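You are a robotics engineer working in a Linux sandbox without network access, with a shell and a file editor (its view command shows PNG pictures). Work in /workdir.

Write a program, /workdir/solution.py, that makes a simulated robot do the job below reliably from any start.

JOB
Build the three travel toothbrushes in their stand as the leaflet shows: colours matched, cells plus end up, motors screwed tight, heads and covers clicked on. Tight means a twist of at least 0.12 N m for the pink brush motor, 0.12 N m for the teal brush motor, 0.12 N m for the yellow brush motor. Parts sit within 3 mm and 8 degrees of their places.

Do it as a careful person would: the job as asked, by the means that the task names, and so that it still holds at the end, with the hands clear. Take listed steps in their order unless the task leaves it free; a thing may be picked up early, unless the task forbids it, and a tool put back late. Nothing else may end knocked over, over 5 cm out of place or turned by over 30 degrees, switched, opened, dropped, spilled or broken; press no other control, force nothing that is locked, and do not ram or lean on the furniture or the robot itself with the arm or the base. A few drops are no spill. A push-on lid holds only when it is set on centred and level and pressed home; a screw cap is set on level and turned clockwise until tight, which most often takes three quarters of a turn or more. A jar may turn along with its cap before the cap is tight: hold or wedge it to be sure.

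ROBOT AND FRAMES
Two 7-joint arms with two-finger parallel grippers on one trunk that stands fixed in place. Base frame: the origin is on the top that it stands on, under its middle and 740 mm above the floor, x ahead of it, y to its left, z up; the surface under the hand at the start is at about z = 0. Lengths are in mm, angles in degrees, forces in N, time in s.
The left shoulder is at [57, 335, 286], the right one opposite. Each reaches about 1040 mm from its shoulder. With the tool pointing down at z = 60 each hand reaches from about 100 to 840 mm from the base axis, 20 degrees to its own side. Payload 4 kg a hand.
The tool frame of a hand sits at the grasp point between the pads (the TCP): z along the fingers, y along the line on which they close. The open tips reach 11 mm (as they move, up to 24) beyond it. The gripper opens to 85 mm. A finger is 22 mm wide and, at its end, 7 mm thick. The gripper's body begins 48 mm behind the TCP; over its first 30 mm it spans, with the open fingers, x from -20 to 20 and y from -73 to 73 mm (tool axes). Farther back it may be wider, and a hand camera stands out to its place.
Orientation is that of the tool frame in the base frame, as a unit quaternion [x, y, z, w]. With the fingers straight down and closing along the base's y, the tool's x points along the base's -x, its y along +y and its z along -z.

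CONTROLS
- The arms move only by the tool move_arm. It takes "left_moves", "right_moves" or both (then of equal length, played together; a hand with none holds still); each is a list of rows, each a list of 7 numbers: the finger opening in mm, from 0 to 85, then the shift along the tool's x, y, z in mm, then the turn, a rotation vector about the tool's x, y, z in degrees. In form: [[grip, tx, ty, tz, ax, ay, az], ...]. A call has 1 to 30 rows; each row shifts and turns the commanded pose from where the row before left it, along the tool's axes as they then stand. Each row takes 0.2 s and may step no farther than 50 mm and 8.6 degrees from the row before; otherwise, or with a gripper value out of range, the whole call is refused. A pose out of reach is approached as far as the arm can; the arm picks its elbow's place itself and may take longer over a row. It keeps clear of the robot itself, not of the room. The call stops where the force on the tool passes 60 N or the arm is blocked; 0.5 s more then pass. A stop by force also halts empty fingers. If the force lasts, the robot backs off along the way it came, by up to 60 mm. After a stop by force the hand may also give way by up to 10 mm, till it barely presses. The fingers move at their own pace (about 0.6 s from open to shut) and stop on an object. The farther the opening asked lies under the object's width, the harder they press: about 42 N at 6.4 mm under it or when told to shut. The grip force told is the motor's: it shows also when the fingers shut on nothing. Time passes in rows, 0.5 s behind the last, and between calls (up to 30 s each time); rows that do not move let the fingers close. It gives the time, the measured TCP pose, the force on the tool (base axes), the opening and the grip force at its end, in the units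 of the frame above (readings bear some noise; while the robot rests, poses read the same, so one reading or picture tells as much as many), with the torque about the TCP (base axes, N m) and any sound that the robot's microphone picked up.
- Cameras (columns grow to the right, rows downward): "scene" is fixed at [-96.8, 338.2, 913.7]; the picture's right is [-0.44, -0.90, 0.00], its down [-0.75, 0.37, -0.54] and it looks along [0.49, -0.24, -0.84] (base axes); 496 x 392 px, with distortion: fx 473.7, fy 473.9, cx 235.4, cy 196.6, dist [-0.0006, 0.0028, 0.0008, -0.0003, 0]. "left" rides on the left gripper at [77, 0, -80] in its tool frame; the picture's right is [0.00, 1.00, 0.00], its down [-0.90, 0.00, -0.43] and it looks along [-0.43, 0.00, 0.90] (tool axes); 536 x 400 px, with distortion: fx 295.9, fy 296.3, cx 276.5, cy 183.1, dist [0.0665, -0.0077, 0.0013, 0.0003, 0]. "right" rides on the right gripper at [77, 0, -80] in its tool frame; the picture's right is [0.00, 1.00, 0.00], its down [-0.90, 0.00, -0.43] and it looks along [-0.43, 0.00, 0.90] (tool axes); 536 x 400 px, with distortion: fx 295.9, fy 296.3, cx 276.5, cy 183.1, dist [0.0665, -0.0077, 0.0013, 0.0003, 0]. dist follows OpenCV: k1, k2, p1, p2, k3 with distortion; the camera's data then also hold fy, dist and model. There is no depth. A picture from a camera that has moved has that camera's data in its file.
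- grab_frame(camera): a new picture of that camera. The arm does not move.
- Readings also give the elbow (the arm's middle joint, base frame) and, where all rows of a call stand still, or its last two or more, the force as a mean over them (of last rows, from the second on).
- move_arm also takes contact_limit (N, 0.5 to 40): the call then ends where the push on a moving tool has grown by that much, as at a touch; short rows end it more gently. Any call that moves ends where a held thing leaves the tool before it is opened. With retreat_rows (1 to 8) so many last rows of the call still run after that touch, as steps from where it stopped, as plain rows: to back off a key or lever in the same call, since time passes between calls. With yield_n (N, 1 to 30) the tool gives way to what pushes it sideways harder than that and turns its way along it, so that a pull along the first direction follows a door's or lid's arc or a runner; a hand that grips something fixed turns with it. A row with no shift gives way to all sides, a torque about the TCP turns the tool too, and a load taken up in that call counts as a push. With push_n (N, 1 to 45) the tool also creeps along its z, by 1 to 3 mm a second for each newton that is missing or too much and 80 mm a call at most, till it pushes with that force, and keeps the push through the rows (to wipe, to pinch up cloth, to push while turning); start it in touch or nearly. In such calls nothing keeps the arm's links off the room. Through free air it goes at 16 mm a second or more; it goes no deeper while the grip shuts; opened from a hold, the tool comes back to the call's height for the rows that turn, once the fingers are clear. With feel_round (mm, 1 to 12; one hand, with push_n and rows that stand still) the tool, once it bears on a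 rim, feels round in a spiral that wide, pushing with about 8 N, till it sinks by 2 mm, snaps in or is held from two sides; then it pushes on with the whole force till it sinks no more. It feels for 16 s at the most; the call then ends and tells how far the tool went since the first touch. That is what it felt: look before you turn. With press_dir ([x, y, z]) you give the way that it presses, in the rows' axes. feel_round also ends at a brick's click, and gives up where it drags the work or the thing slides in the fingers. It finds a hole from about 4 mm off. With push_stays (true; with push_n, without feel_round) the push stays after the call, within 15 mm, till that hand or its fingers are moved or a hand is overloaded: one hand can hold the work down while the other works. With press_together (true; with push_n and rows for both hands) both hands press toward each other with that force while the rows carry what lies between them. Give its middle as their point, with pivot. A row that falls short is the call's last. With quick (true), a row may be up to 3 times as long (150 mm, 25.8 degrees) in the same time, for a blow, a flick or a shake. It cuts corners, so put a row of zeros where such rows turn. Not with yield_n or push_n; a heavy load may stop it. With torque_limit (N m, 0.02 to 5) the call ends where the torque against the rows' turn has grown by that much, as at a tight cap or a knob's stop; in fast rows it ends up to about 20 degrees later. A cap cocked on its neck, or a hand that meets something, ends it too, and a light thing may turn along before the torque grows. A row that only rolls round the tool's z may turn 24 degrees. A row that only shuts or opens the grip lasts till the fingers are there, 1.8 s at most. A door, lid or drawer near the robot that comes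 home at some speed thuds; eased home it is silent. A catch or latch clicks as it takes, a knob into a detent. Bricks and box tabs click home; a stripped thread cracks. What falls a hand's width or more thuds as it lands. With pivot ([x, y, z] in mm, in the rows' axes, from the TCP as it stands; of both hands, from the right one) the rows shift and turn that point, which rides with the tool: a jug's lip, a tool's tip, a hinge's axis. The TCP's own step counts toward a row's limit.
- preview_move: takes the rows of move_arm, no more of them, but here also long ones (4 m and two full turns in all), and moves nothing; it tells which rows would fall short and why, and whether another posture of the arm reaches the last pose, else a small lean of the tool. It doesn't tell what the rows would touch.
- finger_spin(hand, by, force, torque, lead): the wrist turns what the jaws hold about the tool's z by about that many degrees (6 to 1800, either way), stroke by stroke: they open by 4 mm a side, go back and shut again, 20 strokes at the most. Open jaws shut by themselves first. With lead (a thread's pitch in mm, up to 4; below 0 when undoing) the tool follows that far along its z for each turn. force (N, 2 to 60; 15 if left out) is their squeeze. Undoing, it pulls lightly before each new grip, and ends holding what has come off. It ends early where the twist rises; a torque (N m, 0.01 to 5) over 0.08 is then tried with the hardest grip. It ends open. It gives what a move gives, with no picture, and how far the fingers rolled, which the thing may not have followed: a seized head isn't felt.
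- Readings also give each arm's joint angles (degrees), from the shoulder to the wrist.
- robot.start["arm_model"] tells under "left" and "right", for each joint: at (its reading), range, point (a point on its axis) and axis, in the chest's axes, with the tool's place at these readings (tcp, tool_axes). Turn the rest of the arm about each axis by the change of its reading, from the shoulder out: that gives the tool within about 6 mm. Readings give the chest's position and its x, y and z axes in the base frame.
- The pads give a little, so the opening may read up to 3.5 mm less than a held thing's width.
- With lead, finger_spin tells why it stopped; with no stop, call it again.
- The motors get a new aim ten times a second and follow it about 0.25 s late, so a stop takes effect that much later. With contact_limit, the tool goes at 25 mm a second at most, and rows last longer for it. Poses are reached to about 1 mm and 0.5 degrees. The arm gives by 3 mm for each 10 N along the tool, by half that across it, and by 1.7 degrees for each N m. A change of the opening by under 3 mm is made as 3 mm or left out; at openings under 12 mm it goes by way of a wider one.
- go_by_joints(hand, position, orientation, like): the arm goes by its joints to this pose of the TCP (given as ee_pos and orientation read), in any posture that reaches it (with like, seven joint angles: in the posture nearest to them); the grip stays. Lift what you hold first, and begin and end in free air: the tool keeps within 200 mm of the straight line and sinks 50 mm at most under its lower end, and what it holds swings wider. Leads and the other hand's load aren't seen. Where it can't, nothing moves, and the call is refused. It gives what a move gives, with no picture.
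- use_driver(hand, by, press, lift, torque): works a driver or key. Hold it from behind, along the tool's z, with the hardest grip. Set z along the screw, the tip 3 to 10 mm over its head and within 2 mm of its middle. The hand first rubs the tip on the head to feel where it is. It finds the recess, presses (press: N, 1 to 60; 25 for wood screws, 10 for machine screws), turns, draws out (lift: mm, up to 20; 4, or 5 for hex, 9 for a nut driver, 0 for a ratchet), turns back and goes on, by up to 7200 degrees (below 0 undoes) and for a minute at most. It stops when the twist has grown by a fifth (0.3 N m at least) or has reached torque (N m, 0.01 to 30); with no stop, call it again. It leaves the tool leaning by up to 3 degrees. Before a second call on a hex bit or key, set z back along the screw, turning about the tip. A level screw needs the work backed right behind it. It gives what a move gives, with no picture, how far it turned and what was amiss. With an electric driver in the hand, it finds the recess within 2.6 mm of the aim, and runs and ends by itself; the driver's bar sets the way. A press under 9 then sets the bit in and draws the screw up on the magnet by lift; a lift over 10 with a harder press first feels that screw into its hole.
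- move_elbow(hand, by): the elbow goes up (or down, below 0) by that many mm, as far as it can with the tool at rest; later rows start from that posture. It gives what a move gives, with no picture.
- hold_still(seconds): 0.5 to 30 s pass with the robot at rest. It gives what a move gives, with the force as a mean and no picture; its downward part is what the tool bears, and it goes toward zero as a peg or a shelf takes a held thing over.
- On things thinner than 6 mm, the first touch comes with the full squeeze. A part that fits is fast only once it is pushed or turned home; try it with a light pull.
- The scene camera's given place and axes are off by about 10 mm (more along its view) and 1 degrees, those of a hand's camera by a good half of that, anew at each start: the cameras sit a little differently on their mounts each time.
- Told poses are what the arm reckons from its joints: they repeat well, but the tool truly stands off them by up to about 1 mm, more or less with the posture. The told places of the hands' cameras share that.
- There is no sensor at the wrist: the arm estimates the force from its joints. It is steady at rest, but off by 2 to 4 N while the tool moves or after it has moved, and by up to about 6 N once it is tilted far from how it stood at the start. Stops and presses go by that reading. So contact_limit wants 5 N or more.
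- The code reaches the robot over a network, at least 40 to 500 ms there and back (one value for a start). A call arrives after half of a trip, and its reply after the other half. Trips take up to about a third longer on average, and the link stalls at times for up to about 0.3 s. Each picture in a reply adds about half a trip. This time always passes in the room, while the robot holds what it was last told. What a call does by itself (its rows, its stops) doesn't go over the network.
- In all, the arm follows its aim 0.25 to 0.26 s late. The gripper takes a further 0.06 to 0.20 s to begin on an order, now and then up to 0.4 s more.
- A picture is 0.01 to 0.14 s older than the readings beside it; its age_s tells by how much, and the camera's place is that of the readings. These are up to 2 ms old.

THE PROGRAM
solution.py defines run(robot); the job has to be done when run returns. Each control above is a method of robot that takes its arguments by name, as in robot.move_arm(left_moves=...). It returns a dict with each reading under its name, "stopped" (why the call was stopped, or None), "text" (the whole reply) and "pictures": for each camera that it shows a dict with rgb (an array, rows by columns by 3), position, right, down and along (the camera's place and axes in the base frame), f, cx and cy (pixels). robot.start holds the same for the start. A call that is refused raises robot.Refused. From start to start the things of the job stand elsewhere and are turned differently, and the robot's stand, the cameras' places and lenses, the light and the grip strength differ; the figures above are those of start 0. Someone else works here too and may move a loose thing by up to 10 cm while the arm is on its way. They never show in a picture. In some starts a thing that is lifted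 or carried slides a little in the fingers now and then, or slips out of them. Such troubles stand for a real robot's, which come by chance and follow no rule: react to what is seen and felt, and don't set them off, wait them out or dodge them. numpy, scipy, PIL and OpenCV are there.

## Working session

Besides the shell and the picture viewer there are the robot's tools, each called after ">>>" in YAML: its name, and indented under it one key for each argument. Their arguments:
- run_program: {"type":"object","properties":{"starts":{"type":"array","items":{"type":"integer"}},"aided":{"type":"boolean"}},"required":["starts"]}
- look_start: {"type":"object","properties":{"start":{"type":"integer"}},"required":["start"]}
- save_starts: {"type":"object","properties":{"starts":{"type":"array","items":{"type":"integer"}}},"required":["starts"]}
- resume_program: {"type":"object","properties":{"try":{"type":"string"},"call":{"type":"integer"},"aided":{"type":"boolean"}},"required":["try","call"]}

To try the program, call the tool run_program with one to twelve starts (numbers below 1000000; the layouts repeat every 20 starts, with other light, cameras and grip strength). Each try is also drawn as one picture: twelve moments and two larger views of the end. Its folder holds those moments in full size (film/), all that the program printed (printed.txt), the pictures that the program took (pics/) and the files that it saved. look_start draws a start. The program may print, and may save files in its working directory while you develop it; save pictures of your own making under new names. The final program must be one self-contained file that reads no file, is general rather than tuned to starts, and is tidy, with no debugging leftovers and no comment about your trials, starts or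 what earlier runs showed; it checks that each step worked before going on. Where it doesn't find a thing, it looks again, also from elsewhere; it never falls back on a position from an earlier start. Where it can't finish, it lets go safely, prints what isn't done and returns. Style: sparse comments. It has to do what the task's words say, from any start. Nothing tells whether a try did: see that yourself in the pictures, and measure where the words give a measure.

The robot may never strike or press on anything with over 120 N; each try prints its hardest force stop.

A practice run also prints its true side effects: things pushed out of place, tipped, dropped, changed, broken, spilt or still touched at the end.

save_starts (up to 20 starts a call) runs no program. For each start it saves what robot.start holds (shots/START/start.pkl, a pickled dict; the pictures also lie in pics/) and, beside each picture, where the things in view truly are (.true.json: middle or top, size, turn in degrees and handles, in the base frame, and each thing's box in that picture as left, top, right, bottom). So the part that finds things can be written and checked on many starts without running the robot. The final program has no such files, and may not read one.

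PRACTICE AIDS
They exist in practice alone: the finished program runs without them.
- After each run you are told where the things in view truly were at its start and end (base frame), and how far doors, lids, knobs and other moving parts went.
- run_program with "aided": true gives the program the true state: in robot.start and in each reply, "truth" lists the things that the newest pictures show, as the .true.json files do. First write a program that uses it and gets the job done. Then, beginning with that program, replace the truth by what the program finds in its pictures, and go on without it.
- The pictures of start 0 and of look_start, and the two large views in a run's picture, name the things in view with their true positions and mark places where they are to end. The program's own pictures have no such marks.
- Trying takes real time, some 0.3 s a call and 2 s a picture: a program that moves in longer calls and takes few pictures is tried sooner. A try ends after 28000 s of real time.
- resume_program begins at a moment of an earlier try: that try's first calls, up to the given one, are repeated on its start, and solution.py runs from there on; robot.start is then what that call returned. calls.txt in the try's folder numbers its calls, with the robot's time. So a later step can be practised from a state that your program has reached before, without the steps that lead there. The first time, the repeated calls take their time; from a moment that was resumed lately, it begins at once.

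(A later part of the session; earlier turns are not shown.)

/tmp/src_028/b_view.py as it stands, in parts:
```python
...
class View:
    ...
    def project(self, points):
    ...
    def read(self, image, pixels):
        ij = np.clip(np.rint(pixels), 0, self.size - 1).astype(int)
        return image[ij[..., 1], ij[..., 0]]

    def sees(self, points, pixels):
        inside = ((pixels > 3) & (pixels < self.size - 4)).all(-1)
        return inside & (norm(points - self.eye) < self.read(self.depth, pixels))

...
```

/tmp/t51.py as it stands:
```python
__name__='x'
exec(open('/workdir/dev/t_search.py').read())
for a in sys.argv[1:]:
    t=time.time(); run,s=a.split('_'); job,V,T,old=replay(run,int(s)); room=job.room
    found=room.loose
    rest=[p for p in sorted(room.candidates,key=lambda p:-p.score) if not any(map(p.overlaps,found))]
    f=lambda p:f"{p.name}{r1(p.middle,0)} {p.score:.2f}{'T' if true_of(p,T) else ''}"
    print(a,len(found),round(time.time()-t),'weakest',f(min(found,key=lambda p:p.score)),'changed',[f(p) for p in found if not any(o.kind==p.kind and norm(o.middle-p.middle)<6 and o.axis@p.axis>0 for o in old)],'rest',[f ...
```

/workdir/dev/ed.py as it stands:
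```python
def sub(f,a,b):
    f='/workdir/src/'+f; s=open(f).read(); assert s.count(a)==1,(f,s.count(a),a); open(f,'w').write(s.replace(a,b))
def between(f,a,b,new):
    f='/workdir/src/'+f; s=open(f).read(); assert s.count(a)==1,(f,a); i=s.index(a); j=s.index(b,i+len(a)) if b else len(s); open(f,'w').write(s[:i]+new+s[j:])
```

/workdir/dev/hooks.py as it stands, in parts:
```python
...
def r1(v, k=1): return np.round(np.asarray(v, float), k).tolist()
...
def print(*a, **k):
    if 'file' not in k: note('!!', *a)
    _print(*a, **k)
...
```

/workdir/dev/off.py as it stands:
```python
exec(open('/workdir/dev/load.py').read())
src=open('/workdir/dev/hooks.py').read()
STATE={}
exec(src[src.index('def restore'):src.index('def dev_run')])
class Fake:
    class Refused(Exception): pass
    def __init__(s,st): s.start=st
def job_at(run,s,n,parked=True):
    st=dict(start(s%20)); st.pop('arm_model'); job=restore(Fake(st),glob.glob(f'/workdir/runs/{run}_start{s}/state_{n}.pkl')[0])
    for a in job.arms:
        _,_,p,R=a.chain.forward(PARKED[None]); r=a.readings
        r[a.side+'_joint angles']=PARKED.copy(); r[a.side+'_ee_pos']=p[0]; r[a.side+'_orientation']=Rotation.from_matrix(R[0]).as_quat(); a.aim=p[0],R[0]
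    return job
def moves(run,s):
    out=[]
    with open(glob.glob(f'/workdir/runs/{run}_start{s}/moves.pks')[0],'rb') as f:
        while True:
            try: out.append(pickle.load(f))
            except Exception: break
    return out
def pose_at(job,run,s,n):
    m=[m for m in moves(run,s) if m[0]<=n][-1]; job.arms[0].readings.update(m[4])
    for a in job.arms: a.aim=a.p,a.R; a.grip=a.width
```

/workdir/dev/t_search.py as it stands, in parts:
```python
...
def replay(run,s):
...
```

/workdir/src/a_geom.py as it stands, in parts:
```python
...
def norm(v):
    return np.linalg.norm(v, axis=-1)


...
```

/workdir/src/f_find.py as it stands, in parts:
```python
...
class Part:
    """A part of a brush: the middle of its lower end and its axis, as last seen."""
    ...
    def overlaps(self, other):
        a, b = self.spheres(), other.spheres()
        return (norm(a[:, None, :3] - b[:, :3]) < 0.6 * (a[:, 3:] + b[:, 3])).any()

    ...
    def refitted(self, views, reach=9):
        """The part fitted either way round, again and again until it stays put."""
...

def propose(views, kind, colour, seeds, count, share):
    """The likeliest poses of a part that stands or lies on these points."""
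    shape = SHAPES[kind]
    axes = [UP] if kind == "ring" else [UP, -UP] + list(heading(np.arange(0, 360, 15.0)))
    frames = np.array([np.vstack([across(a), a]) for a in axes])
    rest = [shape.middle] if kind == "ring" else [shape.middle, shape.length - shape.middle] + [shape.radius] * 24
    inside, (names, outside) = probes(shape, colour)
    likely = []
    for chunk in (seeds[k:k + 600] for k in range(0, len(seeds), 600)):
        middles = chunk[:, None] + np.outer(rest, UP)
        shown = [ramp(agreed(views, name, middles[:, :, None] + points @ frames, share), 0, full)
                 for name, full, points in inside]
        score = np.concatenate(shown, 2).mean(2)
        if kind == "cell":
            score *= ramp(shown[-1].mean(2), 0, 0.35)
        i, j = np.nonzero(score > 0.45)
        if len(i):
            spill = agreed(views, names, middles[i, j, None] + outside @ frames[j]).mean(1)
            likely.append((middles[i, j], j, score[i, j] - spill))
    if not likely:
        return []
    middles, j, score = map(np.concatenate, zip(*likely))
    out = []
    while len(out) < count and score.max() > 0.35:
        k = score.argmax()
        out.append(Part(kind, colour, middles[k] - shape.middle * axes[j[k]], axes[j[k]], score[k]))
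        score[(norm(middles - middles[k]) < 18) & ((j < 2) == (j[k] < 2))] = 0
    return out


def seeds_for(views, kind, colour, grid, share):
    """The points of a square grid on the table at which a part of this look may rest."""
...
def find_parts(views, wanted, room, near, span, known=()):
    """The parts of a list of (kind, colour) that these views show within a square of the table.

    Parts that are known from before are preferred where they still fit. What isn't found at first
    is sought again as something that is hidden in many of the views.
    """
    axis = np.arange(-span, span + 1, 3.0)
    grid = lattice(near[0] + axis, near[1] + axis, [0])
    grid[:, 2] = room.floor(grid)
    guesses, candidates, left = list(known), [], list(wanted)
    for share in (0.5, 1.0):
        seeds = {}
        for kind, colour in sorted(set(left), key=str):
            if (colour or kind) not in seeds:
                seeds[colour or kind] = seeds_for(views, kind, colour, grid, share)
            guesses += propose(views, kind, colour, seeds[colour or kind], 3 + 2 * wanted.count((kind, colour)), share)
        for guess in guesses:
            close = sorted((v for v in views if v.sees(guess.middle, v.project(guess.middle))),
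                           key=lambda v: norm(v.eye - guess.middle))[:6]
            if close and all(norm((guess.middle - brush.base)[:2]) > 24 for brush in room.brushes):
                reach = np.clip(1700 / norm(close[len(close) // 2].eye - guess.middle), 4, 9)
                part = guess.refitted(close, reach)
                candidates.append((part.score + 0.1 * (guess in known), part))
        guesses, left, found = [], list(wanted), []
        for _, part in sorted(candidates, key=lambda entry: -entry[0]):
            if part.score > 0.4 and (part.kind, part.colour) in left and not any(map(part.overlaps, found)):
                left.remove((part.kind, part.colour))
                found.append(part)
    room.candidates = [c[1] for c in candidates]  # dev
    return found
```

```bash
cd /workdir; cat src/i_work.py
```

```text
# ---------------------------------------------------------------- taking hold

# grip: where the fingers take a part, from its lower end; depth: how far their tips reach past that;
# opening, squeeze: their width before and at the grip. Then heights above the table: entry, where the
# part's lower end meets the brush; inside, where it is surely past that; seat, where it belongs; home,
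# the highest that pictures may show it there; and clear, which the fingertips must stay above.
Hold = namedtuple("Hold", "grip depth opening squeeze entry inside seat home clear")
HOLDS = {
    "handle": Hold(37.5, 10, 42, 20.0, 24, 16, 4, 6.6, 25.5),
    "cell": Hold(43.0, 8, 28, 9.0, 62, 52, 8, 10.6, 63.5),
    "ring": Hold(2.0, 4, 38, 23.0, 62, 56, 48, 50.6, 0),
    "motor": Hold(26.0, 10, 42, 19.0, 66, 59.5, 52, 53.8, 0),
    "head": Hold(17.0, 10, 36, 5.0, 115, 112.5, 100, 104, 0),
    "cover": Hold(62.0, 10, 40, 22.5, 168, 108, 92.5, 95.1, 0),
}
# How to take a part: the arm, its posture above the part, the hand's pose, and whether that hold fits the brush.
Plan = namedtuple("Plan", "cost arm posture pose fits")
YAWS = np.arange(0, 360, 15.0)
NUDGES = ((0, 0), (0, 0), (1.3, 0), (-1.3, 0), (0, 1.1), (0, -1.1), (2.6, 0), (-2.6, 0))


def tip_height(p, R, width):
    """The height of the fingertips' lowest corner."""
    return p[..., 2] + tip_reach(width) * R[..., 2, 2] - abs(R[..., 2, :2]) @ (11, width / 2 + 8)


def flat_on(part, floor):
    return part.kind == "ring" and part.base[2] < floor + 4


def grasps(part, floor, any_way):
    """Poses in which the fingers take a part, and what speaks against each.

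    Unless any_way, only those that can stand it on a brush.
    """
    hold, grips, sides = HOLDS[part.kind], [HOLDS[part.kind].grip], [0]
    if flat_on(part, floor):
        R, sides = [hand_frame(yaw) for yaw in YAWS], [0, -6, 6]
    elif part.lying:
        askew = (0, -12, 12) if any_way else (0,)
        R = [turn(part.axis, roll) @ hand_frame(bearing(way * part.axis) + skew, lean)
             for way, lean, skew, roll in itertools.product((1, -1), range(-60, 46, 15), askew, askew)]
        grips = part.shape.middle * np.array([1, 0.6, 1.4]) if any_way else grips
    else:
        upward = part.axis * np.sign(part.axis[2])
        tilt = turn(np.cross(UP, upward), angle(UP, upward) * (angle(UP, upward) > 6))
        R = [tilt @ hand_frame(yaw, lean) for yaw in YAWS for lean in (-30, -15, 0, 15, 30, 45, 60)]
        grips = grips if part.axis[2] > 0 else [max(12, part.shape.length - 55)]
    k, grip, side = lattice(range(len(R)), grips, sides).T
    R = np.array(R)[k.astype(int)]
    p = part.base + np.outer(grip, part.axis) + side[:, None] * R[:, :, 0]
    p += (hold.depth - tip_reach(hold.squeeze)) * R[:, :, 2]
    support = max(floor, part.base[2] + 5 if part.kind == "head" and not part.lying else 0)
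    lowest = np.minimum(tip_height(p, R, hold.squeeze), tip_height(p, R, hold.opening))
    p[:, 2] += np.maximum(support + 1.5 - lowest, 0)
    cost = (np.degrees(np.arccos(-R[:, 2, 2])) / 40) ** 2 + (abs(side) + abs(grip - grips[0])) / 6
    cost += 8 * part.lying * (abs(R[:, 2, 1]) + abs(R[:, :, 1] @ part.axis))
    keep = any_way | (abs(upright_lean(part.axis @ R)) < 62)
    return p[keep], R[keep], cost[keep]


def upright_lean(axis):
    """The hand's lean at which an axis, given in the tool's frame, points up."""
    return np.degrees(np.arctan2(-axis[..., 0], -axis[..., 2]))


def holdings(load, part):
    """Poses in which a hand's load takes the place of a part."""
    lean = upright_lean(load.axis)
    if part.lying:
        R = np.array([hand_frame(bearing(way * part.axis), lean - 90 * way) for way in (1, -1)])
    else:
        R = np.array([hand_frame(yaw, lean) for yaw in YAWS])
    return part.base - R @ load.base, R


def release_height(load):
    """How low the hand can bring the lower end of its load on a brush."""
    hold = HOLDS[load.kind]
    R = hand_frame(0, upright_lean(load.axis))
    return max(hold.seat, hold.clear - tip_height(-R @ load.base, R, hold.squeeze))


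def in_hand(part, p, R):
    return part.moved(-p @ R, R.T)


# ---------------------------------------------------------------- the job

class Job(Scout):
    setbacks = 0  # in the step at hand; the more there are, the more the choice of a hold is varied

    def seatings(self, arm, load, brush, near):
        """Postures above a brush from which the load can go down onto it, best first."""
        hold, low = HOLDS[load.kind], release_height(load)
        R = np.array([hand_frame(yaw, upright_lean(load.axis)) for yaw in YAWS])
        return arm.options(brush.point(low) - R @ load.base, R, np.zeros(len(R)), near, pull=0.003,
                           hover=max(hold.entry + 25, self.room.headroom + 15) - low, width=hold.opening, skip=[brush])

    def takings(self, arm, part, p, R, cost):
        floor = self.room.floor(part.middle[None])[0]
        return arm.options(p, R, cost, arm.q, hover=self.room.headroom + 15 - floor, pull=0.003,
                           width=HOLDS[part.kind].opening, skip=[part])

    def plan(self, part, brush, arms):
        """The best way for one of these arms to take a part."""
        floor, plans = self.room.floor(part.middle[None])[0], []
        for any_way in (False, True):
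            p, R, cost = grasps(part, floor, any_way)
            leans = np.rint(upright_lean(part.axis @ R))
            cost += 20 if any_way else (leans / 45) ** 2 + 0.5 * (leans < 0)
            cost += max(self.setbacks - 1, 0) * np.random.default_rng(self.setbacks).random(len(p))
            for arm in arms if len(p) else ():
                best = {}
                for total, q, k in self.takings(arm, part, p, R, cost + 0.3 * (arm is not self.arm) + 12 * arm.balks):
                    best.setdefault(leans[k], (total, q, k))
                for total, q, k in list(best.values())[:4]:
                    after = [(0,)] if any_way else self.seatings(arm, in_hand(part, p[k], R[k]), brush, q)
                    plans += [Plan(total + then[0], arm, q, (p[k], R[k]), not any_way) for then in after[:1]]
            if any(plan.cost < 20 for plan in plans):
                break
        return min(plans, key=lambda plan: plan.cost, default=Plan(np.inf, None, None, None, False))

    def refind(self, part, views):
        """The part as two close views show it, also if it has been moved; and whether it is where it was."""
        room = self.room
        room.loose.remove(part)
        seen = part.refitted(views)
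        note('   refind', part.name, r1(seen.middle), r1(seen.axis, 2), round(seen.match, 2), round(seen.like, 2))  # dev
        if seen.score < 0.75:
            there = seen.score > 0.55
            found = find_parts(views, [(part.kind, part.colour)] * 3, room, part.middle, 45 if there else 150)
            found = [p for p in found if not any(map(p.overlaps, room.loose))] + [seen] * bool(there)
            if not found:
                raise Trouble(f"the {part.name} isn't where it was")
            seen = max(found, key=lambda p: p.score)
            note('   found', r1(seen.middle), r1(seen.axis, 2), round(seen.match, 2), round(seen.like, 2))  # dev
        room.loose.append(seen)
        return seen, norm(seen.middle - part.middle) < 15 and angle(seen.axis, part.axis) < 30

    def fetch(self, kind, brush):
        """Takes the next part for a brush, so that it can be set on."""
        room, wanted, in_way = self.room, part_for(kind, brush), []
        for _ in range(8):
            if not any((p.kind, p.colour) == wanted for p in room.loose):
                self.look_again()
            choice, in_way = in_way or [p for p in room.loose if (p.kind, p.colour) == wanted], []
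            if not choice:
                raise Trouble(f"no {kind} for the {brush.name} is to be seen")
            plan, part = min(((self.plan(p, brush, self.arms), p) for p in choice), key=lambda pair: pair[0].cost)
            note('  plan', part.name, plan.arm and plan.arm.side, round(plan.cost, 1), plan.fits)  # dev
            arm = self.use(plan.arm or min(self.arms, key=lambda a: abs(norm(a.chain.shoulder - part.middle) - 550)))
            arm.jaws(HOLDS[part.kind].opening)
            part, still = self.refind(part, arm.inspect(part.middle, [part], near=plan.posture))
            if not still:
                continue
            plan = self.plan(part, brush, [arm])
            if plan.arm:
                self.pick(part, plan.posture, *plan.pose)
                if plan.fits and (part.kind, part.colour) == wanted:
                    return
                self.set_down(brush)
            elif not self.within_reach(part, brush, room.loose):
                in_way = self.blockers(part, brush)
                if not in_way:
                    self.shove(part, brush)
        raise Trouble(f"no good hold on the {kind} was found")

    def within_reach(self, part, brush, loose):
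        """Whether a part could be taken if these were the loose parts."""
        loose, self.room.loose = self.room.loose, loose
        arm = self.plan(part, brush, self.arms).arm
        self.room.loose = loose
        return arm is not None

    def blockers(self, part, brush):
        """The neighbours that can be moved away and so would free a part."""
        loose = self.room.loose
        return [other for other in loose if 0 < norm(other.middle - part.middle) < 100
                and (other.lying or other.kind in STEPS[:2]) and self.within_reach(other, brush, loose)
                and self.within_reach(part, brush, [p for p in loose if p is not other])]

    def shoves(self, part, brush):
        """Ways to push a lying part lengthwise to where it can be taken: (arm, posture, pose, push, the part there)."""
        room, body = self.room, part.spheres()
        things, others = room.spheres(self.arm, [part]), [p for p in room.loose if p is not part]

        def squeeze(shift):
            return min((cdist(body[:, :3] + shift, things[:, :3]) - body[:, 3:] - things[:, 3]).min(), 0)

        for far, way in itertools.product(range(30, 181, 25), (1, -1)):
            ahead = way * unit(at(part.axis, 0))
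            there, push = part.moved((far - 10) * ahead, np.eye(3)), (far + 8) * ahead
            if (min(squeeze(s * ahead) for s in range(5, far + 1, 5)) < squeeze(0) - 4
                    or not self.within_reach(there, brush, others)):
                continue
            yaws, leans, sides = lattice(YAWS[::6], range(-30, 46, 15), (0, -6, 6)).T
            R = np.array([hand_frame(bearing(ahead) + yaw, lean) for yaw, lean in zip(yaws, leans)])
            end = part.base + (way < 0) * part.shape.length * part.axis
            p = end - 17 * ahead + np.outer(sides, np.cross(UP, ahead)) - tip_reach(0) * R[:, :, 2]
            p[:, 2] += max(part.middle[2] - 3.5, 3) - tip_height(p, R, 0)
            for arm in self.arms:
                clear = np.all([arm.hand_gaps(p + s * push, R, 1, [part])[0] > 0 for s in np.linspace(0, 1, 12)], 0)
                cost = abs(leans) / 20 + abs(sides) / 3 + 100 * ~clear
                for _, q, k in arm.options(p, R, cost, arm.q, hover=room.headroom + 15, width=1)[:20]:
                    after, good = arm.shifted(q[None], push - (room.headroom + 15) * UP)
                    if clear[k] and good[0] and arm.link_gaps(after)[0] > 0:
                        yield arm, q, (p[k], R[k]), push, there

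    def shove(self, part, brush):
        """Pushes a part out from beside whatever keeps the fingers from it."""
        for arm, q, (p, R), push, there in self.shoves(part, brush) if part.lying else ():
            note('   shove', arm.side, r1(p), r1(push))  # dev
            self.use(arm).jaws(0.0)
            arm.travel(q)
            arm.slide(p + 35 * UP, R, rest=0)
            if arm.feel(p, limit=8):
                raise Trouble(f"the fingers met something beside the {part.name}")
            arm.feel(p + push, limit=10)
            self.room.loose[self.room.loose.index(part)] = there
            arm.slide(arm.aim[0] - 4 * unit(push), rest=0)
            return arm.rise()
        raise Trouble(f"the {part.name} is out of the hands' reach")

    def pick(self, part, q, p, R):
        arm, hold = self.arm, HOLDS[part.kind]
        arm.travel(q)
        arm.slide(at(p, p[2] + max(part.spheres()[:, 2].max() + 25 - tip_height(p, R, hold.opening), 20)), R, rest=0)
        if arm.feel(p, limit=8):
            raise Trouble(f"the fingers met something beside the {part.name}")
        arm.settle(p)
        seen = part.fitted([arm.look([part])], 1, 5)
        note('   at grasp', r1(seen.middle - part.middle), round(seen.match, 2), round(seen.like, 2), 'lean', r1(upright_lean(part.axis @ R)))  # dev
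        if seen.score < 0.3:
            raise Trouble(f"the {part.name} isn't between the fingers")
        if flat_on(part, self.room.floor(part.middle[None])[0]):
            arm.slide(arm.aim[0] - 2.5 * UP)
        arm.jaws(hold.squeeze)
        note('   width', arm.width, arm.readings[arm.side + '_gripper_force'])  # dev
        if not max(hold.squeeze + 0.9, 2 * part.shape.cones[0][1] - 4.5) < arm.width < 2 * part.shape.radius + 2:
            raise Trouble(f"the fingers missed the {part.name}")
        self.room.loose.remove(part)
        arm.load = in_hand(part, arm.p, arm.R)
        arm.load.base[1], arm.load.axis = 0, unit(arm.load.axis * (1, 0, 1))
        arm.sighted = arm.sight_load(arm.look(at_load=True))
        arm.slide(arm.aim[0] + 14 * UP, step=4, rest=0)
        arm.rise()

    def let_go(self):
        arm = self.arm
        kind, arm.load = arm.load.kind, None
        arm.jaws(HOLDS[kind].opening)
        arm.rise()

    def set_down(self, brush):
        """Puts the load on a free spot, so that it can be taken the right way from there."""
        arm, room, load = self.arm, self.room, self.arm.load
        spots = lattice(np.arange(240, 601, 40), np.arange(-280, 281, 40), [20])
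        things = room.spheres(arm)
        free = (cdist(spots, things[:, :3]) - things[:, 3]).min(1)
        handy = at((430, 0.3 * arm.chain.shoulder[1]), 20)
        spots = spots[np.argsort(4 * ramp(free, 130, 50) + norm(spots - handy) / 200)]
        axes = [UP] + list(heading(YAWS[::2])) * (load.kind != "ring")
        choices = []
        for spot in spots[:12]:
            for axis in axes:
                rest = load.shape.middle if axis is UP else load.shape.radius
                part = Part(load.kind, load.colour, at(spot, rest + 0.3) - load.shape.middle * axis, axis)
                p, R = holdings(load, part)
                p[:, 2] += np.maximum(1 - tip_height(p, R, arm.grip), 0)
                for cost, q, k in self.takings(arm, part, p, R, 10 * (R[:, 2, 2] > -0.45))[:1]:
                    choices.append((cost + min(self.plan(part, brush, [arm]).cost, 50), q, p[k], R[k]))
            if any(choice[0] < 10 for choice in choices):
                break
        if not choices:
            raise Trouble(f"there is no place to put the {load.name} down")
        _, q, p, R = min(choices, key=lambda choice: choice[0])
        note('   set down', round(_, 1), r1(p))  # dev
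        arm.travel(q)
        arm.slide(at(p, arm.aim[0][2]), R, rest=0)
        arm.feel(p - 2 * UP)
        arm.ease()
        room.loose.append(load.moved(arm.p, arm.R))
        self.let_go()

    def locate(self, brush, doubt=None, **how):
        """Measures where a brush stands, also if the stand has been moved; gives the views."""
        room, side_on = self.room, doubt not in (None, "cell")
        if side_on:
            how = dict(ranges=(190, 250), slant=48)
        for _ in range(3):
            views = self.arm.inspect(brush.point(0.75 * brush.top[2]) if side_on else brush.top, [brush], **how)
            if brush.measure(views, doubt):
                return views
            for view in views:
                view.block(room.fixtures, view.hulls)
            score, stand = find_stand(views, room.stand.middle, 130)
            if score > 0.25:
                room.put_stand(stand)
        raise Trouble(f"the {brush.name} isn't to be seen")

    def examine(self, kind, brush):
        """Looks whether a part is on a brush, and notes how high it sits."""
        self.use(self.willing()[0])
        brush.heights.setdefault(kind, HOLDS[kind].seat)
        height = brush.gauge(self.locate(brush, doubt=kind), kind)
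        self.truth(None, brush)  # dev
        if height is None:
            del brush.heights[kind]
        else:
            brush.heights[kind] = max(height, HOLDS[kind].seat)
        return height is not None

    def seating(self, brush):
        found = self.seatings(self.arm, self.arm.load, brush, self.arm.q)
        if not found:
            raise Balk(f"the {self.arm.load.name} can't be brought to the {brush.name}")
        return [option[1] for option in found]

    def insert(self, brush):
        """Lowers the load onto the brush; where it bears on a rim, looks again and tries beside it."""
        arm, kind = self.arm, self.arm.load.kind
        hold = HOLDS[kind]
        for attempt, nudge in enumerate(NUDGES):
            if attempt < 2:
                arm.rise()
                self.locate(brush, near=self.seating(brush)[0])
                arm.travel(*self.seating(brush))
                arm.slide(*arm.pose_for(brush.point(hold.entry + 22), brush.axis), rest=1)
                arm.check_load(adjust=attempt > 0)
            ahead = unit(np.cross(arm.R[:, 1], UP))
            start = brush.point(hold.entry + 5) + nudge[0] * ahead + nudge[1] * arm.R[:, 1]
            arm.slide(*arm.pose_for(start, brush.axis), step=6, rest=1)
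            arm.settle(start, arm.load.base)
            arm.look(at_load=True)  # dev
            self.truth(arm.load, brush)  # dev
            arm.feel(arm.aim[0] - (hold.entry + 5 - release_height(arm.load)) * brush.axis, step=2.5)
            if kind == "head":
                self.bear_down(14)
            height = arm.load.moved(arm.p, arm.R).base[2]
            note('   insert', kind, nudge, 'height', round(height, 1), r1(arm.force))  # dev
            if height < hold.inside:
                brush.heights[kind] = hold.seat
                return
            arm.ease()
            arm.slide(arm.aim[0] + (hold.entry + 8 - height) * brush.axis, step=5, rest=0)
        raise Trouble(f"the {arm.load.name} doesn't go in")

    def bear_down(self, force, step=4.0):
        """Pushes down, harder step by step, up to a force or until something snaps in.

        The arm gives outward under the push, so it aims a little inward.
        """
        arm = self.arm
        place = arm.p
        down = 0.15 * unit(at(arm.chain.shoulder - place, 0)) - UP
        for _ in range(12):
            if arm.snapped or arm.force[2] > force - 2:
                break
            push = min(0.4 * (force - arm.force[2]), step)
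            arm.slide(arm.aim[0] + 0.7 * at(place - arm.p, 0) + push * down, step=2.5)
            note('   push', r1(arm.p), r1(arm.force))  # dev

    def above(self, brush, height, width, rolls=(0,)):
        """Brings an upright hand over a brush.

        Gives its pose with the fingertips at a height, and the first of these rolls that it has room for there.
        """
        R = np.array([hand_frame(yaw) for yaw in YAWS])
        p, hover = brush.point(height + tip_reach(width)), brush.top[2] + 20 - height
        hand = dict(width=max(width, 1), skip=[brush])
        for roll, arm in itertools.product(rolls, self.willing()):
            found = arm.options(np.tile(p, (len(R), 1)), R, np.zeros(len(R)), arm.q, hover, pull=0.002, **hand)
            if found:
                down, _ = arm.shifted(np.array([option[1] for option in found]), -hover * UP)
                for _, q, k in itertools.compress(found, arm.can_roll(down, roll, **hand)):
                    self.use(arm).jaws(width)
                    arm.travel(q)
                    return p, R[k], roll
        raise Trouble(f"no hand can get over the {brush.name}")

    def press(self, brush):
        """Pushes the brush's top part home with the shut fingertips."""
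        p, R, _ = self.above(brush, brush.top[2] + 6, 0.0)
        arm = self.arm
        arm.snapped = False
        arm.slide(p, R, step=10, rest=1)
        arm.settle(p)
        if arm.slide(arm.aim[0] - 15 * UP, step=2.5, contact_limit=7):
            self.bear_down(48)
        arm.ease()
        arm.rise()
        arm.jaws(HOLDS["cover"].opening)

    def screw(self, brush):
        """Turns the motor a full turn further than its thread is long.

        The hand presses down meanwhile, so that the handle slips in its socket only well past tight.
        It rolls slowly, as the elbow would swing out otherwise.
        """
        hold = HOLDS["motor"]
        p, R, roll = self.above(brush, hold.seat + 20, hold.opening, rolls=(180, 90, 45))
        arm, stroke = self.arm, np.array([[0, 0, 0, 0, 0, 9.0]] * (roll // 9))
        arm.slide(at(p, arm.aim[0][2]), R, rest=0)
        if arm.feel(p, limit=8):
            raise Trouble("the fingers met something beside the motor")
        for _ in range(3 * 360 // roll):
            arm.settle(p)
            arm.jaws(hold.squeeze)
            if not 22 < arm.width < 28:
                raise Trouble("the fingers missed the motor")
            arm.snapped = False
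            self.bear_down(20, step=8)
            height = arm.p[2]  # dev
            q = arm.q  # dev
            try:
                arm.play(np.vstack([stroke, np.zeros(6)]))
            except Balk:
                arm.jaws(hold.opening)
                arm.slide(p, R)
                raise
            note('   stroke', r1(q, 0), r1(arm.q, 0), 'links', r1(arm.link_gaps(np.array([q, arm.q]))), 'sunk', r1(height - arm.p[2], 2), r1(arm.force), r1(arm.moment[2], 2))  # dev
            arm.ease()
            arm.jaws(hold.opening)
            arm.play(-stroke)
        arm.rise()

    def fit_on(self, kind, brush, again):
        """One part onto one brush, made fast and checked."""
        hold, fast = HOLDS[kind], kind in STEPS[:3]
        if not (again and self.examine(kind, brush)):
            self.fetch(kind, brush)
            self.arm.snapped = False
            self.insert(brush)
            if kind == "head":
                self.bear_down(48)
            fast |= kind != "motor" and self.arm.snapped
            self.arm.ease()
            self.let_go()
            self.examine(kind, brush)
        for attempt in range(4):
            if kind not in brush.heights:
                raise Trouble("it isn't on the brush")
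            if brush.heights[kind] < hold.home and (fast or attempt > 1):
                brush.heights[kind] = hold.seat
                return
            if kind == "motor":
                self.screw(brush)
            else:
                self.press(brush)
            fast |= kind == "motor" or self.arm.snapped
            self.examine(kind, brush)
        raise Trouble("it doesn't go home")

    def recover(self, brush):
        arm = self.arm
        arm.ease()
        if arm.load is None:
            arm.jaws(min(max(arm.grip, arm.width + 10 * (arm.width > arm.grip + 1)), 85))
        arm.rise()
        if arm.load is not None:
            self.set_down(brush)

    def build(self, kind, brush):
        for arm in self.arms:
            arm.balks = 0
        for self.setbacks in range(7):
            try:
                if self.setbacks:
                    self.recover(brush)
                return self.fit_on(kind, brush, again=self.setbacks > 0)
            except self.mishaps as trouble:
                self.arm.balks += isinstance(trouble, Balk)
                print(f"{brush.name}, {kind}: {trouble}")
                note(traceback.format_exc() if not isinstance(trouble, Trouble) else '')  # dev
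        raise Trouble(f"the {kind} of the {brush.name} isn't in place")

    def withdraw(self):
        """Puts down what is still held and takes both hands out of the way."""
        for arm in sorted(self.arms, key=lambda a: a is not self.arm):
            self.room.busy = arm
            try:
                if self.room.brushes:
                    self.recover(self.room.brushes[0])
                arm.park()
            except self.mishaps as trouble:
                print(f"The {arm.side} arm stays where it is: {trouble}")


def run(robot):
    job, done = Job(robot), []
    try:
        job.prepare()
        job.checkpoint()  # dev
        for kind, brush in itertools.product(STEPS, job.room.brushes):
            job.build(kind, brush)
            done.append((kind, brush.colour))
        print("All three toothbrushes are built.")
    except job.mishaps as trouble:
        left = [f"{colour} {kind}" for kind, colour in itertools.product(STEPS, COLOURS) if (kind, colour) not in done]
        print(f"Stopped, as {trouble}. Not done: {', '.join(left)}.")
    job.withdraw()
```

```bash
cd /workdir; cat > /tmp/t56.py <<'E'
__name__='x'
exec(open('/workdir/dev/t_search.py').read())
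_p=propose
def propose(views,kind,colour,seeds,count,share):
    out=_p(views,kind,colour,seeds,count,share)
    if (kind,colour)==KC: print('  prop',share,[(r1(p.middle,0),r1(p.axis,1),round(p.score,2)) for p in out])
    return out
run,s=sys.argv[1].split('_'); KC=(sys.argv[2],None if len(sys.argv)<4 else sys.argv[3])
job,V,T,old=replay(run,int(s)); room=job.room
print('cands',[(r1(p.middle,0),r1(p.axis,1),round(p.match,2),round(p.like,2)) for p in room.candidates if (p.kind,p.colour)==KC])
print('old',[(r1(p.middle,0),r1(p.axis,2),round(p.score,2)) for p in old if (p.kind,p.colour)==KC])
print('true',{(tuple(t['centre']),t['tilt'],t['yaw']) for t in T if KC[0] in t['name'] and (not KC[1] or KC[1] in t['name'])})
print('found',[(r1(p.middle,0)) for p in room.loose if (p.kind,p.colour)==KC])
E
(OMP_NUM_THREADS=1 python3 /tmp/t56.py 030_117 cell > /tmp/o1 2>&1 &  OMP_NUM_THREADS=1 python3 /tmp/t56.py 030_122 motor teal > /tmp/o2 2>&1; wait); cat /tmp/o1; echo; cat /tmp/o2
```

```text
  prop 0.5 [([52.0, -180.0, 24.0], [0.0, 0.0, 1.0], np.float64(0.84)), ([139.0, -174.0, 24.0], [0.0, 0.0, 1.0], np.float64(0.83)), ([865.0, 147.0, 24.0], [0.0, 0.0, 1.0], np.float64(0.36))]
cands [([48.0, -182.0, 26.0], [0.1, 0.0, 1.0], 0.88, 0.66), ([134.0, -176.0, 25.0], [0.0, -0.0, 1.0], 0.92, 0.72), ([881.0, 145.0, 26.0], [-0.0, 0.0, 1.0], 1.0, 0.0)]
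old [([312.0, -79.0, 24.0], [0.01, -0.01, 1.0], 0.0), ([134.0, -176.0, 25.0], [0.03, -0.01, 1.0], 0.0), ([48.0, -182.0, 26.0], [0.04, 0.01, 1.0], 0.0)]
true {((313.0, -79.0, 25.0), 0, 132.0), ((134.0, -176.0, 25.0), 0, 161.0), ((48.0, -182.0, 25.0), 0, 161.0)}
found [[134.0, -176.0, 25.0], [48.0, -182.0, 26.0], [881.0, 145.0, 26.0]]

  prop 0.5 [([94.0, 6.0, 28.0], [0.0, 0.0, 1.0], np.float64(0.97)), ([259.0, 282.0, 20.0], [0.0, 0.0, 1.0], np.float64(0.84)), ([460.0, 90.0, 20.0], [0.0, 0.0, 1.0], np.float64(0.83)), ([460.0, 93.0, 42.0], [-0.0, -0.0, -1.0], np.float64(0.83)), ([247.0, 198.0, 20.0], [0.0, 0.0, 1.0], np.float64(0.83))]
cands [([85.0, 4.0, 29.0], [-0.0, 0.0, 1.0], 0.26, 0.24), ([255.0, 291.0, 27.0], [0.1, 0.0, 1.0], 0.45, 0.49), ([465.0, 93.0, 22.0], [-0.0, 0.0, 1.0], 0.97, 0.5), ([465.0, 93.0, 23.0], [-0.0, 0.0, 1.0], 0.98, 0.51), ([242.0, 207.0, 22.0], [0.0, 0.1, 1.0], 0.47, 0.45)]
old [([254.0, 291.0, 22.0], [-0.03, 0.01, -1.0], 0.0)]
true {((258.0, 310.0, 13.0), 90, 74.0)}
found [[255.0, 291.0, 27.0]]
```

```bash
cd /workdir; cat src/b_view.py; sed -n 1,30p src/a_geom.py; cat dev/ed.py
```

```text
# ---------------------------------------------------------------- pictures

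# Mixes of red, green and blue in which a colour's edges stand out.
CUES = {
    "pink": (1.0, -1.0, 0.0),
    "teal": (-1.0, 0.5, 0.5),
    "yellow": (0.4, 0.6, -1.0),
    "green": (-0.5, 1.0, -0.5),
    "dark": (-0.33, -0.33, -0.33),
}
# The hues at which a colour begins, is full, begins to fade and ends; and its saturation when solid.
TINTS = {
    "pink": ((305, 320, 360, 374), 0.40),
    "teal": ((120, 150, 195, 210), 0.55),
    "yellow": ((36, 42, 62, 70), 0.65),
    "green": ((95, 110, 148, 160), 0.42),
    "wood": ((16, 24, 44, 52), 0.27),
}
# The brightness at which a shade begins, and at which it is full.
SHADES = {"dark": (0.6, 0.25), "black": (0.36, 0.28)}


class View:
    """A picture with its camera; mount corrects the told camera pose (turn, shift)."""

    def __init__(self, pic, mount=np.zeros(6)):
        self.pic = pic
        self.rgb = np.asarray(pic["rgb"])
        self.size = np.array(self.rgb.shape[1::-1])
        u, _, vt = np.linalg.svd(np.column_stack([pic["right"], pic["down"], pic["along"]]))
        self.told = u @ vt
        self.focal = np.array([pic["f"], pic.get("fy", pic["f"])])
        self.centre = np.array([pic["cx"], pic["cy"]])
        self.dist = np.asarray(pic.get("dist", np.zeros(5)), float)
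        self.depth = np.full(self.rgb.shape[:2], 1e4, np.float32)
        self.remount(mount)
        sample = self.rgb[::4, ::4].reshape(-1, 3).astype(float)
        top = sample.max(1)
        grey = sample[(top - sample.min(1) < 0.25 * top) & (top > 70) & (top < 250)]
        cast = np.median(grey / grey.mean(1, keepdims=True), 0) if len(grey) > 50 else np.ones(3)
        white = cast * max(np.percentile(sample.mean(1), 80), 120)
        self.hsv = cv2.split(cv2.cvtColor((self.rgb / white).astype(np.float32), cv2.COLOR_RGB2HSV))
        self.maps = {}

    def remount(self, mount):
        self.R = self.told @ Rotation.from_rotvec(mount[:3], degrees=True).as_matrix()
        self.eye = np.asarray(self.pic["position"], float) + self.told @ mount[3:]
        return self

    def project(self, points):
        c = (np.asarray(points, float) - self.eye) @ self.R
        depth = np.maximum(c[..., 2], 1.0)
        x, y = c[..., 0] / depth, c[..., 1] / depth
        k1, k2, p1, p2, k3 = self.dist
        r2 = np.minimum(x * x + y * y, 2.0)
        f = 1 + r2 * (k1 + r2 * (k2 + r2 * k3))
        d = np.stack([x * f + 2 * p1 * x * y + p2 * (r2 + 2 * np.minimum(x * x, 2.0)),
                      y * f + p1 * (r2 + 2 * np.minimum(y * y, 2.0)) + 2 * p2 * x * y], -1)
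        return d * self.focal + self.centre

    def rays(self, pixels):
        pixels = np.asarray(pixels, float)
        flat = ((pixels - self.centre) / self.focal).reshape(-1, 1, 2)
        xy = cv2.undistortPoints(flat, np.eye(3), self.dist).reshape(pixels.shape)
        return unit(np.concatenate([xy, np.ones_like(xy[..., :1])], -1) @ self.R.T)

    def read(self, image, pixels):
        ij = np.clip(np.rint(pixels), 0, self.size - 1).astype(int)
        return image[ij[..., 1], ij[..., 0]]

    def sees(self, points, pixels):
        inside = ((pixels > 3) & (pixels < self.size - 4)).all(-1)
        return inside & (norm(points - self.eye) < self.read(self.depth, pixels))

    def block(self, spheres, hulls=(), margin=3):
        """Notes what stands in the way: spheres in the room, and convex bodies right at the camera."""
        self.depth[:] = 1e4
        ahead = (spheres[:, :3] - self.eye) @ self.R[:, 2]
        spheres, ahead = spheres[ahead > spheres[:, 3] + 5], ahead[ahead > spheres[:, 3] + 5]
        far, pixels = norm(spheres[:, :3] - self.eye), self.project(spheres[:, :3])
        size = self.focal[0] * spheres[:, 3] * np.sqrt(far / ahead) / ahead + 2
        for k in np.argsort(-far):
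            if (abs(pixels[k] - self.size / 2) < self.size / 2 + size[k]).all():
                cv2.circle(self.depth, tuple(pixels[k].astype(int)), int(size[k]), far[k] - spheres[k, 3], -1)
        for corners in hulls:
            edge = cv2.convexHull(self.project(corners).astype(np.int32))
            cv2.fillConvexPoly(self.depth, edge, 0)
            cv2.polylines(self.depth, [edge], True, 0, 2 * margin)
        return self

    def tint(self, name):
        """How much each pixel has of a colour, from 0 to 1."""
        if name not in self.maps:
            h, s, v = self.hsv
            if name in SHADES:
                amount = ramp(v, *SHADES[name])
            else:
                hues, solid = TINTS[name]
                amount = np.interp(h, hues, (0, 1, 1, 0), period=360) * ramp(s, 0.06, solid) * ramp(v, 0.08, 0.16)
            self.maps[name] = amount.astype(np.float16)
        return self.maps[name]


def agreed(views, names, points, share=0.5):
    """How much of these colours points in the room have, in the share of the views that show the least."""
    keys = np.rint(points.reshape(-1, 3) / 1.5).astype(np.int64) @ [1, 4096, 4096 ** 2]
    _, first, back = np.unique(keys, return_index=True, return_inverse=True)
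    means = []
    for spots in np.array_split(points.reshape(-1, 3)[first], len(first) // 50000 + 1):
        values = np.full((len(views), len(spots)), np.inf, np.float32)
        for row, view in zip(values, views):
            pixels = view.project(spots)
            seen = view.sees(spots, pixels)
            row[seen] = np.max([view.read(view.tint(name), pixels[seen]) for name in names.split()], 0)
        count = np.isfinite(values).sum(0)
        used = np.arange(len(views))[:, None] < np.ceil(share * count)
        mean = np.where(used, np.sort(values, 0), 0).sum(0) / np.maximum(used.sum(0), 1)
        means.append(mean * (count >= min(2, len(views))))
    return np.concatenate(means)[back].reshape(points.shape[:-1])
"""Builds the three travel toothbrushes in their stand, step by step as the leaflet shows.

Lengths are in mm. A pose is a point and a rotation matrix in the base frame.
"""
import itertools
from collections import namedtuple
from contextlib import suppress

import cv2
import numpy as np
from scipy.ndimage import map_coordinates
from scipy.optimize import least_squares
from scipy.spatial.distance import cdist
from scipy.spatial.transform import Rotation

UP = np.array([0.0, 0.0, 1.0])
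COLOURS = ("pink", "teal", "yellow")


class Trouble(Exception):
    """A step that did not work out."""


class Balk(Trouble):
    """The arm at work can't get to a place, where the other one might."""


def norm(v):
    return np.linalg.norm(v, axis=-1)

def sub(f,a,b):
    f='/workdir/src/'+f; s=open(f).read(); assert s.count(a)==1,(f,s.count(a),a); open(f,'w').write(s.replace(a,b))
def between(f,a,b,new):
    f='/workdir/src/'+f; s=open(f).read(); assert s.count(a)==1,(f,a); i=s.index(a); j=s.index(b,i+len(a)) if b else len(s); open(f,'w').write(s[:i]+new+s[j:])
```

```bash
cd /workdir; cp -r src /tmp/src_031; cat > /tmp/e1.py <<'E'
exec(open('/workdir/dev/ed.py').read())
f='f_find.py'
sub(f,'''def propose(views, kind, colour, seeds, count, share):
    """The likeliest poses of a part that stands or lies on these points."""''','''def propose(views, kind, colour, seeds, share):
    """Yields likely poses of a part that stands or lies on these points, best first."""''')
sub(f,'''    if not likely:
        return []
    middles, j, score = map(np.concatenate, zip(*likely))
    out = []
    while len(out) < count and score.max() > 0.35:
        k = score.argmax()
        out.append(Part(kind, colour, middles[k] - shape.middle * axes[j[k]], axes[j[k]], score[k]))
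        score[(norm(middles - middles[k]) < 18) & ((j < 2) == (j[k] < 2))] = 0
    return out
''','''    if not likely:
        return
    middles, j, score = map(np.concatenate, zip(*likely))
    while score.max() > 0.35:
        k = score.argmax()
        yield Part(kind, colour, middles[k] - shape.middle * axes[j[k]], axes[j[k]], score[k])
        score[(norm(middles - middles[k]) < 18) & ((j < 2) == (j[k] < 2))] = 0
''')
sub(f,'''What isn't found at first
    is sought again as something that is hidden in many of the views.''','''What isn't clearly found
    at first is sought again as something that is hidden in many of the views.''')
between(f,'''    guesses, candidates, left = list(known), [], list(wanted)''','''        for guess in guesses:''','''    guesses, candidates, found = list(known), [], []
    for share in (0.5, 1.0):
        sure, seeds = [part for part in found if part.score > 0.6], {}
        lacking = Counter(wanted) - Counter((part.kind, part.colour) for part in sure)
        for (kind, colour), count in lacking.items():
            if (colour or kind) not in seeds:
                seeds[colour or kind] = seeds_for(views, kind, colour, grid, share)
            likely = propose(views, kind, colour, seeds[colour or kind], share)
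            guesses += itertools.islice((p for p in likely if not any(map(p.overlaps, sure))), 3 + 2 * count)
''')
sub(f,'''                candidates.append((part.score + 0.1 * (guess in known), part))
''','''                if part.score > 0.4 and part.like > 0.2:
                    candidates.append((part.score + 0.1 * (guess in known), part))
''')
sub(f,'''            if part.score > 0.4 and (part.kind, part.colour) in left and not''','''            if (part.kind, part.colour) in left and not''')
sub('a_geom.py','from collections import namedtuple','from collections import Counter, namedtuple')
E
python3 /tmp/e1.py; sed -n '/^def find_parts/,$p' src/f_find.py; ls runs | tail -30; cat dev/off.py | head -40
```

```text
def find_parts(views, wanted, room, near, span, known=()):
    """The parts of a list of (kind, colour) that these views show within a square of the table.

    Parts that are known from before are preferred where they still fit. What isn't clearly found
    at first is sought again as something that is hidden in many of the views.
    """
    axis = np.arange(-span, span + 1, 3.0)
    grid = lattice(near[0] + axis, near[1] + axis, [0])
    grid[:, 2] = room.floor(grid)
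    guesses, candidates, found = list(known), [], []
    for share in (0.5, 1.0):
        sure, seeds = [part for part in found if part.score > 0.6], {}
        lacking = Counter(wanted) - Counter((part.kind, part.colour) for part in sure)
        for (kind, colour), count in lacking.items():
            if (colour or kind) not in seeds:
                seeds[colour or kind] = seeds_for(views, kind, colour, grid, share)
            likely = propose(views, kind, colour, seeds[colour or kind], share)
            guesses += itertools.islice((p for p in likely if not any(map(p.overlaps, sure))), 3 + 2 * count)
        for guess in guesses:
            close = sorted((v for v in views if v.sees(guess.middle, v.project(guess.middle))),
                           key=lambda v: norm(v.eye - guess.middle))[:6]
            if close and all(norm((guess.middle - brush.base)[:2]) > 24 for brush in room.brushes):
                reach = np.clip(1700 / norm(close[len(close) // 2].eye - guess.middle), 4, 9)
                part = guess.refitted(close, reach)
                if part.score > 0.4 and part.like > 0.2:
                    candidates.append((part.score + 0.1 * (guess in known), part))
        guesses, left, found = [], list(wanted), []
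        for _, part in sorted(candidates, key=lambda entry: -entry[0]):
            if (part.kind, part.colour) in left and not any(map(part.overlaps, found)):
                left.remove((part.kind, part.colour))
                found.append(part)
    room.candidates = [c[1] for c in candidates]  # dev
    return found
026_start7
026_start9
027_start0
028_start100
028_start101
028_start102
028_start105
028_start106
028_start108
028_start115
028_start119
029_start103
029_start109
029_start110
029_start111
029_start112
029_start113
029_start120
029_start124
029_start125
030_start114
030_start116
030_start117
030_start118
030_start121
030_start122
030_start126
030_start128
030_start135
031_start121
exec(open('/workdir/dev/load.py').read())
src=open('/workdir/dev/hooks.py').read()
STATE={}
exec(src[src.index('def restore'):src.index('def dev_run')])
class Fake:
    class Refused(Exception): pass
    def __init__(s,st): s.start=st
def job_at(run,s,n,parked=True):
    st=dict(start(s%20)); st.pop('arm_model'); job=restore(Fake(st),glob.glob(f'/workdir/runs/{run}_start{s}/state_{n}.pkl')[0])
    for a in job.arms:
        _,_,p,R=a.chain.forward(PARKED[None]); r=a.readings
        r[a.side+'_joint angles']=PARKED.copy(); r[a.side+'_ee_pos']=p[0]; r[a.side+'_orientation']=Rotation.from_matrix(R[0]).as_quat(); a.aim=p[0],R[0]
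    return job
def moves(run,s):
    out=[]
    with open(glob.glob(f'/workdir/runs/{run}_start{s}/moves.pks')[0],'rb') as f:
        while True:
            try: out.append(pickle.load(f))
            except Exception: break
    return out
def pose_at(job,run,s,n):
    m=[m for m in moves(run,s) if m[0]<=n][-1]; job.arms[0].readings.update(m[4])
    for a in job.arms: a.aim=a.p,a.R; a.grip=a.width
```

```bash
cd /workdir; (OMP_NUM_THREADS=1 python3 /tmp/t51.py 030_117 029_103 029_109 029_110 029_111 029_112 029_113 029_120 029_124 029_125 > /tmp/o1 2>&1 &  OMP_NUM_THREADS=1 python3 /tmp/t51.py 030_122 030_114 030_116 030_118 030_121 030_126 030_128 030_135 028_115 028_119 > /tmp/o2 2>&1; wait); cat /tmp/o1; echo; cat /tmp/o2
```

```text
030_117 18 29 weakest teal cover[727.0, -185.0, 14.0] 0.66T changed ['teal cover[727.0, -185.0, 14.0] 0.66T'] rest []
029_103 18 29 weakest pink cover[653.0, -113.0, 13.0] 0.62T changed [] rest []
029_109 18 33 weakest yellow cover[201.0, -70.0, 23.0] 0.67 changed ['yellow cover[201.0, -70.0, 23.0] 0.67'] rest []
029_110 18 30 weakest ring[334.0, 153.0, 18.0] 0.62T changed [] rest ['teal cover[585.0, -569.0, 17.0] 0.44']
029_111 18 26 weakest teal head[102.0, 16.0, 29.0] 0.65T changed [] rest []
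029_112 18 28 weakest teal head[122.0, 4.0, 28.0] 0.65T changed [] rest []
029_113 18 30 weakest teal head[723.0, 78.0, 28.0] 0.66T changed [] rest []
029_120 18 32 weakest teal cover[406.0, -55.0, 12.0] 0.68T changed [] rest []
029_124 18 29 weakest teal head[97.0, 33.0, 27.0] 0.66T changed [] rest []
029_125 18 27 weakest teal cover[111.0, -117.0, 13.0] 0.69T changed [] rest []

030_122 18 33 weakest teal head[95.0, 5.0, 28.0] 0.72T changed ['teal motor[256.0, 299.0, 12.0] 0.86T'] rest []
030_114 18 30 weakest ring[681.0, 32.0, 18.0] 0.67T changed [] rest []
030_116 18 32 weakest ring[580.0, -22.0, 18.0] 0.66T changed ['cell[264.0, 143.0, 24.0] 0.72T'] rest []
030_118 18 31 weakest cell[689.0, -36.0, 33.0] 0.68T changed [] rest ['pink head[-37.0, 92.0, -2.0] 0.43']
030_121 18 30 weakest cell[216.0, -280.0, 25.0] 0.70T changed [] rest []
030_126 18 30 weakest pink head[161.0, 17.0, 29.0] 0.62T changed [] rest []
030_128 18 37 weakest teal head[223.0, -142.0, 28.0] 0.55T changed [] rest []
030_135 18 32 weakest teal head[252.0, -185.0, 28.0] 0.60T changed [] rest []
028_115 18 34 weakest yellow cover[365.0, 591.0, 12.0] 0.50 changed ['yellow cover[365.0, 591.0, 12.0] 0.50'] rest ['yellow head[340.0, -167.0, 17.0] 0.44']
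028_119 18 29 weakest teal cover[-2.0, -128.0, 16.0] 0.70T changed [] rest []
```

```bash
cd /workdir; sed -i 's/def propose(views,kind,colour,seeds,count,share):/def propose(views,kind,colour,seeds,share):/; s/out=_p(views,kind,colour,seeds,count,share)/out=list(itertools.islice(_p(views,kind,colour,seeds,share),14))/' /tmp/t56.py; cat >> /tmp/t56.py <<'E'
for o in old:
    if (o.kind,o.colour)==KC:
        close = sorted((v for v in V if v.sees(o.middle, v.project(o.middle))), key=lambda v: norm(v.eye - o.middle))[:6]
        p=o.refitted(close,5); print('old refit',r1(p.middle,0),round(p.match,2),round(p.like,2),len(close), [q.name for q in room.loose if q.overlaps(p)])
E
(OMP_NUM_THREADS=1 python3 /tmp/t56.py 028_115 cover yellow > /tmp/o1 2>&1 &  OMP_NUM_THREADS=1 python3 /tmp/t56.py 030_116 cell > /tmp/o2 2>&1; wait); sed 's/np.float64//g' /tmp/o1; echo; sed 's/np.float64//g' /tmp/o2
```

```text
  prop 0.5 [([259.0, -69.0, 50.0], [0.0, 0.0, 1.0], (0.88)), ([361.0, 507.0, 42.0], [0.0, 0.0, 1.0], (0.75)), ([361.0, 534.0, 13.0], [-0.0, -1.0, 0.0], (0.74)), ([307.0, 24.0, 13.0], [-0.7, 0.7, 0.0], (0.61)), ([367.0, 555.0, 13.0], [-0.5, -0.9, 0.0], (0.59)), ([355.0, 525.0, 42.0], [0.0, 0.0, 1.0], (0.57)), ([331.0, -159.0, 21.0], [-0.9, 0.5, 0.0], (0.54)), ([358.0, 516.0, 13.0], [0.0, 1.0, 0.0], (0.54)), ([322.0, 12.0, 13.0], [-0.7, 0.7, 0.0], (0.53)), ([343.0, -159.0, 42.0], [-0.0, -0.0, -1.0], (0.52)), ([292.0, 36.0, 13.0], [-0.9, 0.5, 0.0], (0.48)), ([289.0, 18.0, 13.0], [1.0, 0.0, 0.0], (0.46)), ([373.0, 555.0, 42.0], [-0.0, -0.0, -1.0], (0.45)), ([325.0, 30.0, 13.0], [-1.0, -0.3, 0.0], (0.45))]
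  prop 1.0 [([361.0, 600.0, 13.0], [-0.3, -1.0, 0.0], (0.93)), ([259.0, -69.0, 50.0], [0.0, 0.0, 1.0], (0.93)), ([373.0, 585.0, 13.0], [0.3, -1.0, 0.0], (0.89)), ([358.0, 501.0, 42.0], [-0.0, -0.0, -1.0], (0.86)), ([358.0, 573.0, 13.0], [-0.3, -1.0, 0.0], (0.85)), ([355.0, 546.0, 13.0], [0.0, 1.0, 0.0], (0.84)), ([373.0, 528.0, 13.0], [0.3, 1.0, 0.0], (0.84)), ([376.0, 564.0, 13.0], [-0.0, -1.0, 0.0], (0.84)), ([391.0, 582.0, 13.0], [0.9, 0.5, 0.0], (0.83)), ([373.0, 546.0, 13.0], [0.5, 0.9, 0.0], (0.82)), ([316.0, 3.0, 42.0], [0.0, 0.0, 1.0], (0.81)), ([406.0, 600.0, 13.0], [-0.5, -0.9, 0.0], (0.81)), ([355.0, 528.0, 13.0], [-0.0, -1.0, 0.0], (0.79)), ([337.0, -159.0, 42.0], [-0.0, -0.0, -1.0], (0.78))]
cands [([362.0, 521.0, 44.0], [0.0, -0.0, 1.0], 0.52, 0.6), ([363.0, 556.0, 14.0], [0.1, 1.0, 0.1], 0.46, 0.64), ([379.0, 554.0, 12.0], [0.5, 0.9, 0.0], 0.37, 0.57), ([365.0, 591.0, 12.0], [0.1, 1.0, 0.0], 0.46, 0.54), ([364.0, 562.0, 12.0], [0.1, 1.0, 0.1], 0.45, 0.58), ([363.0, 560.0, 12.0], [0.1, 1.0, 0.1], 0.46, 0.58)]
old [([364.0, 572.0, 13.0], [0.06, 1.0, 0.01], 0.0)]
true set()
found [[365.0, 591.0, 12.0]]
old refit [363.0, 560.0, 12.0] 0.47 0.58 3 ['yellow handle', 'yellow cover']

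  prop 0.5 [([727.0, 123.0, 24.0], [0.0, 0.0, 1.0], (0.84))]
  prop 1.0 [([727.0, 123.0, 24.0], [0.0, 0.0, 1.0], (0.89)), ([268.0, 138.0, 24.0], [0.0, 0.0, 1.0], (0.79)), ([451.0, 132.0, 24.0], [0.0, 0.0, 1.0], (0.79))]
cands [([733.0, 126.0, 23.0], [-0.0, 0.0, 1.0], 0.89, 0.66), ([264.0, 143.0, 24.0], [-0.0, 0.0, 1.0], 0.78, 0.67), ([454.0, 135.0, 24.0], [-0.0, 0.0, 1.0], 0.66, 0.71)]
old [([733.0, 126.0, 23.0], [-0.01, 0.01, 1.0], 0.0), ([901.0, -216.0, 7.0], [0.23, -0.97, -0.0], 0.0), ([454.0, 135.0, 24.0], [-0.01, 0.01, 1.0], 0.0)]
true {((265.0, 144.0, 25.0), 0, -137.0), ((455.0, 136.0, 25.0), 0, -140.0), ((733.0, 126.0, 25.0), 0, 21.0)}
found [[733.0, 126.0, 23.0], [264.0, 143.0, 24.0], [454.0, 135.0, 24.0]]
old refit [733.0, 126.0, 23.0] 0.89 0.66 6 ['cell']
old refit [899.0, -218.0, 6.0] 0.92 0.0 2 []
old refit [454.0, 136.0, 25.0] 0.59 0.73 6 ['cell']
```

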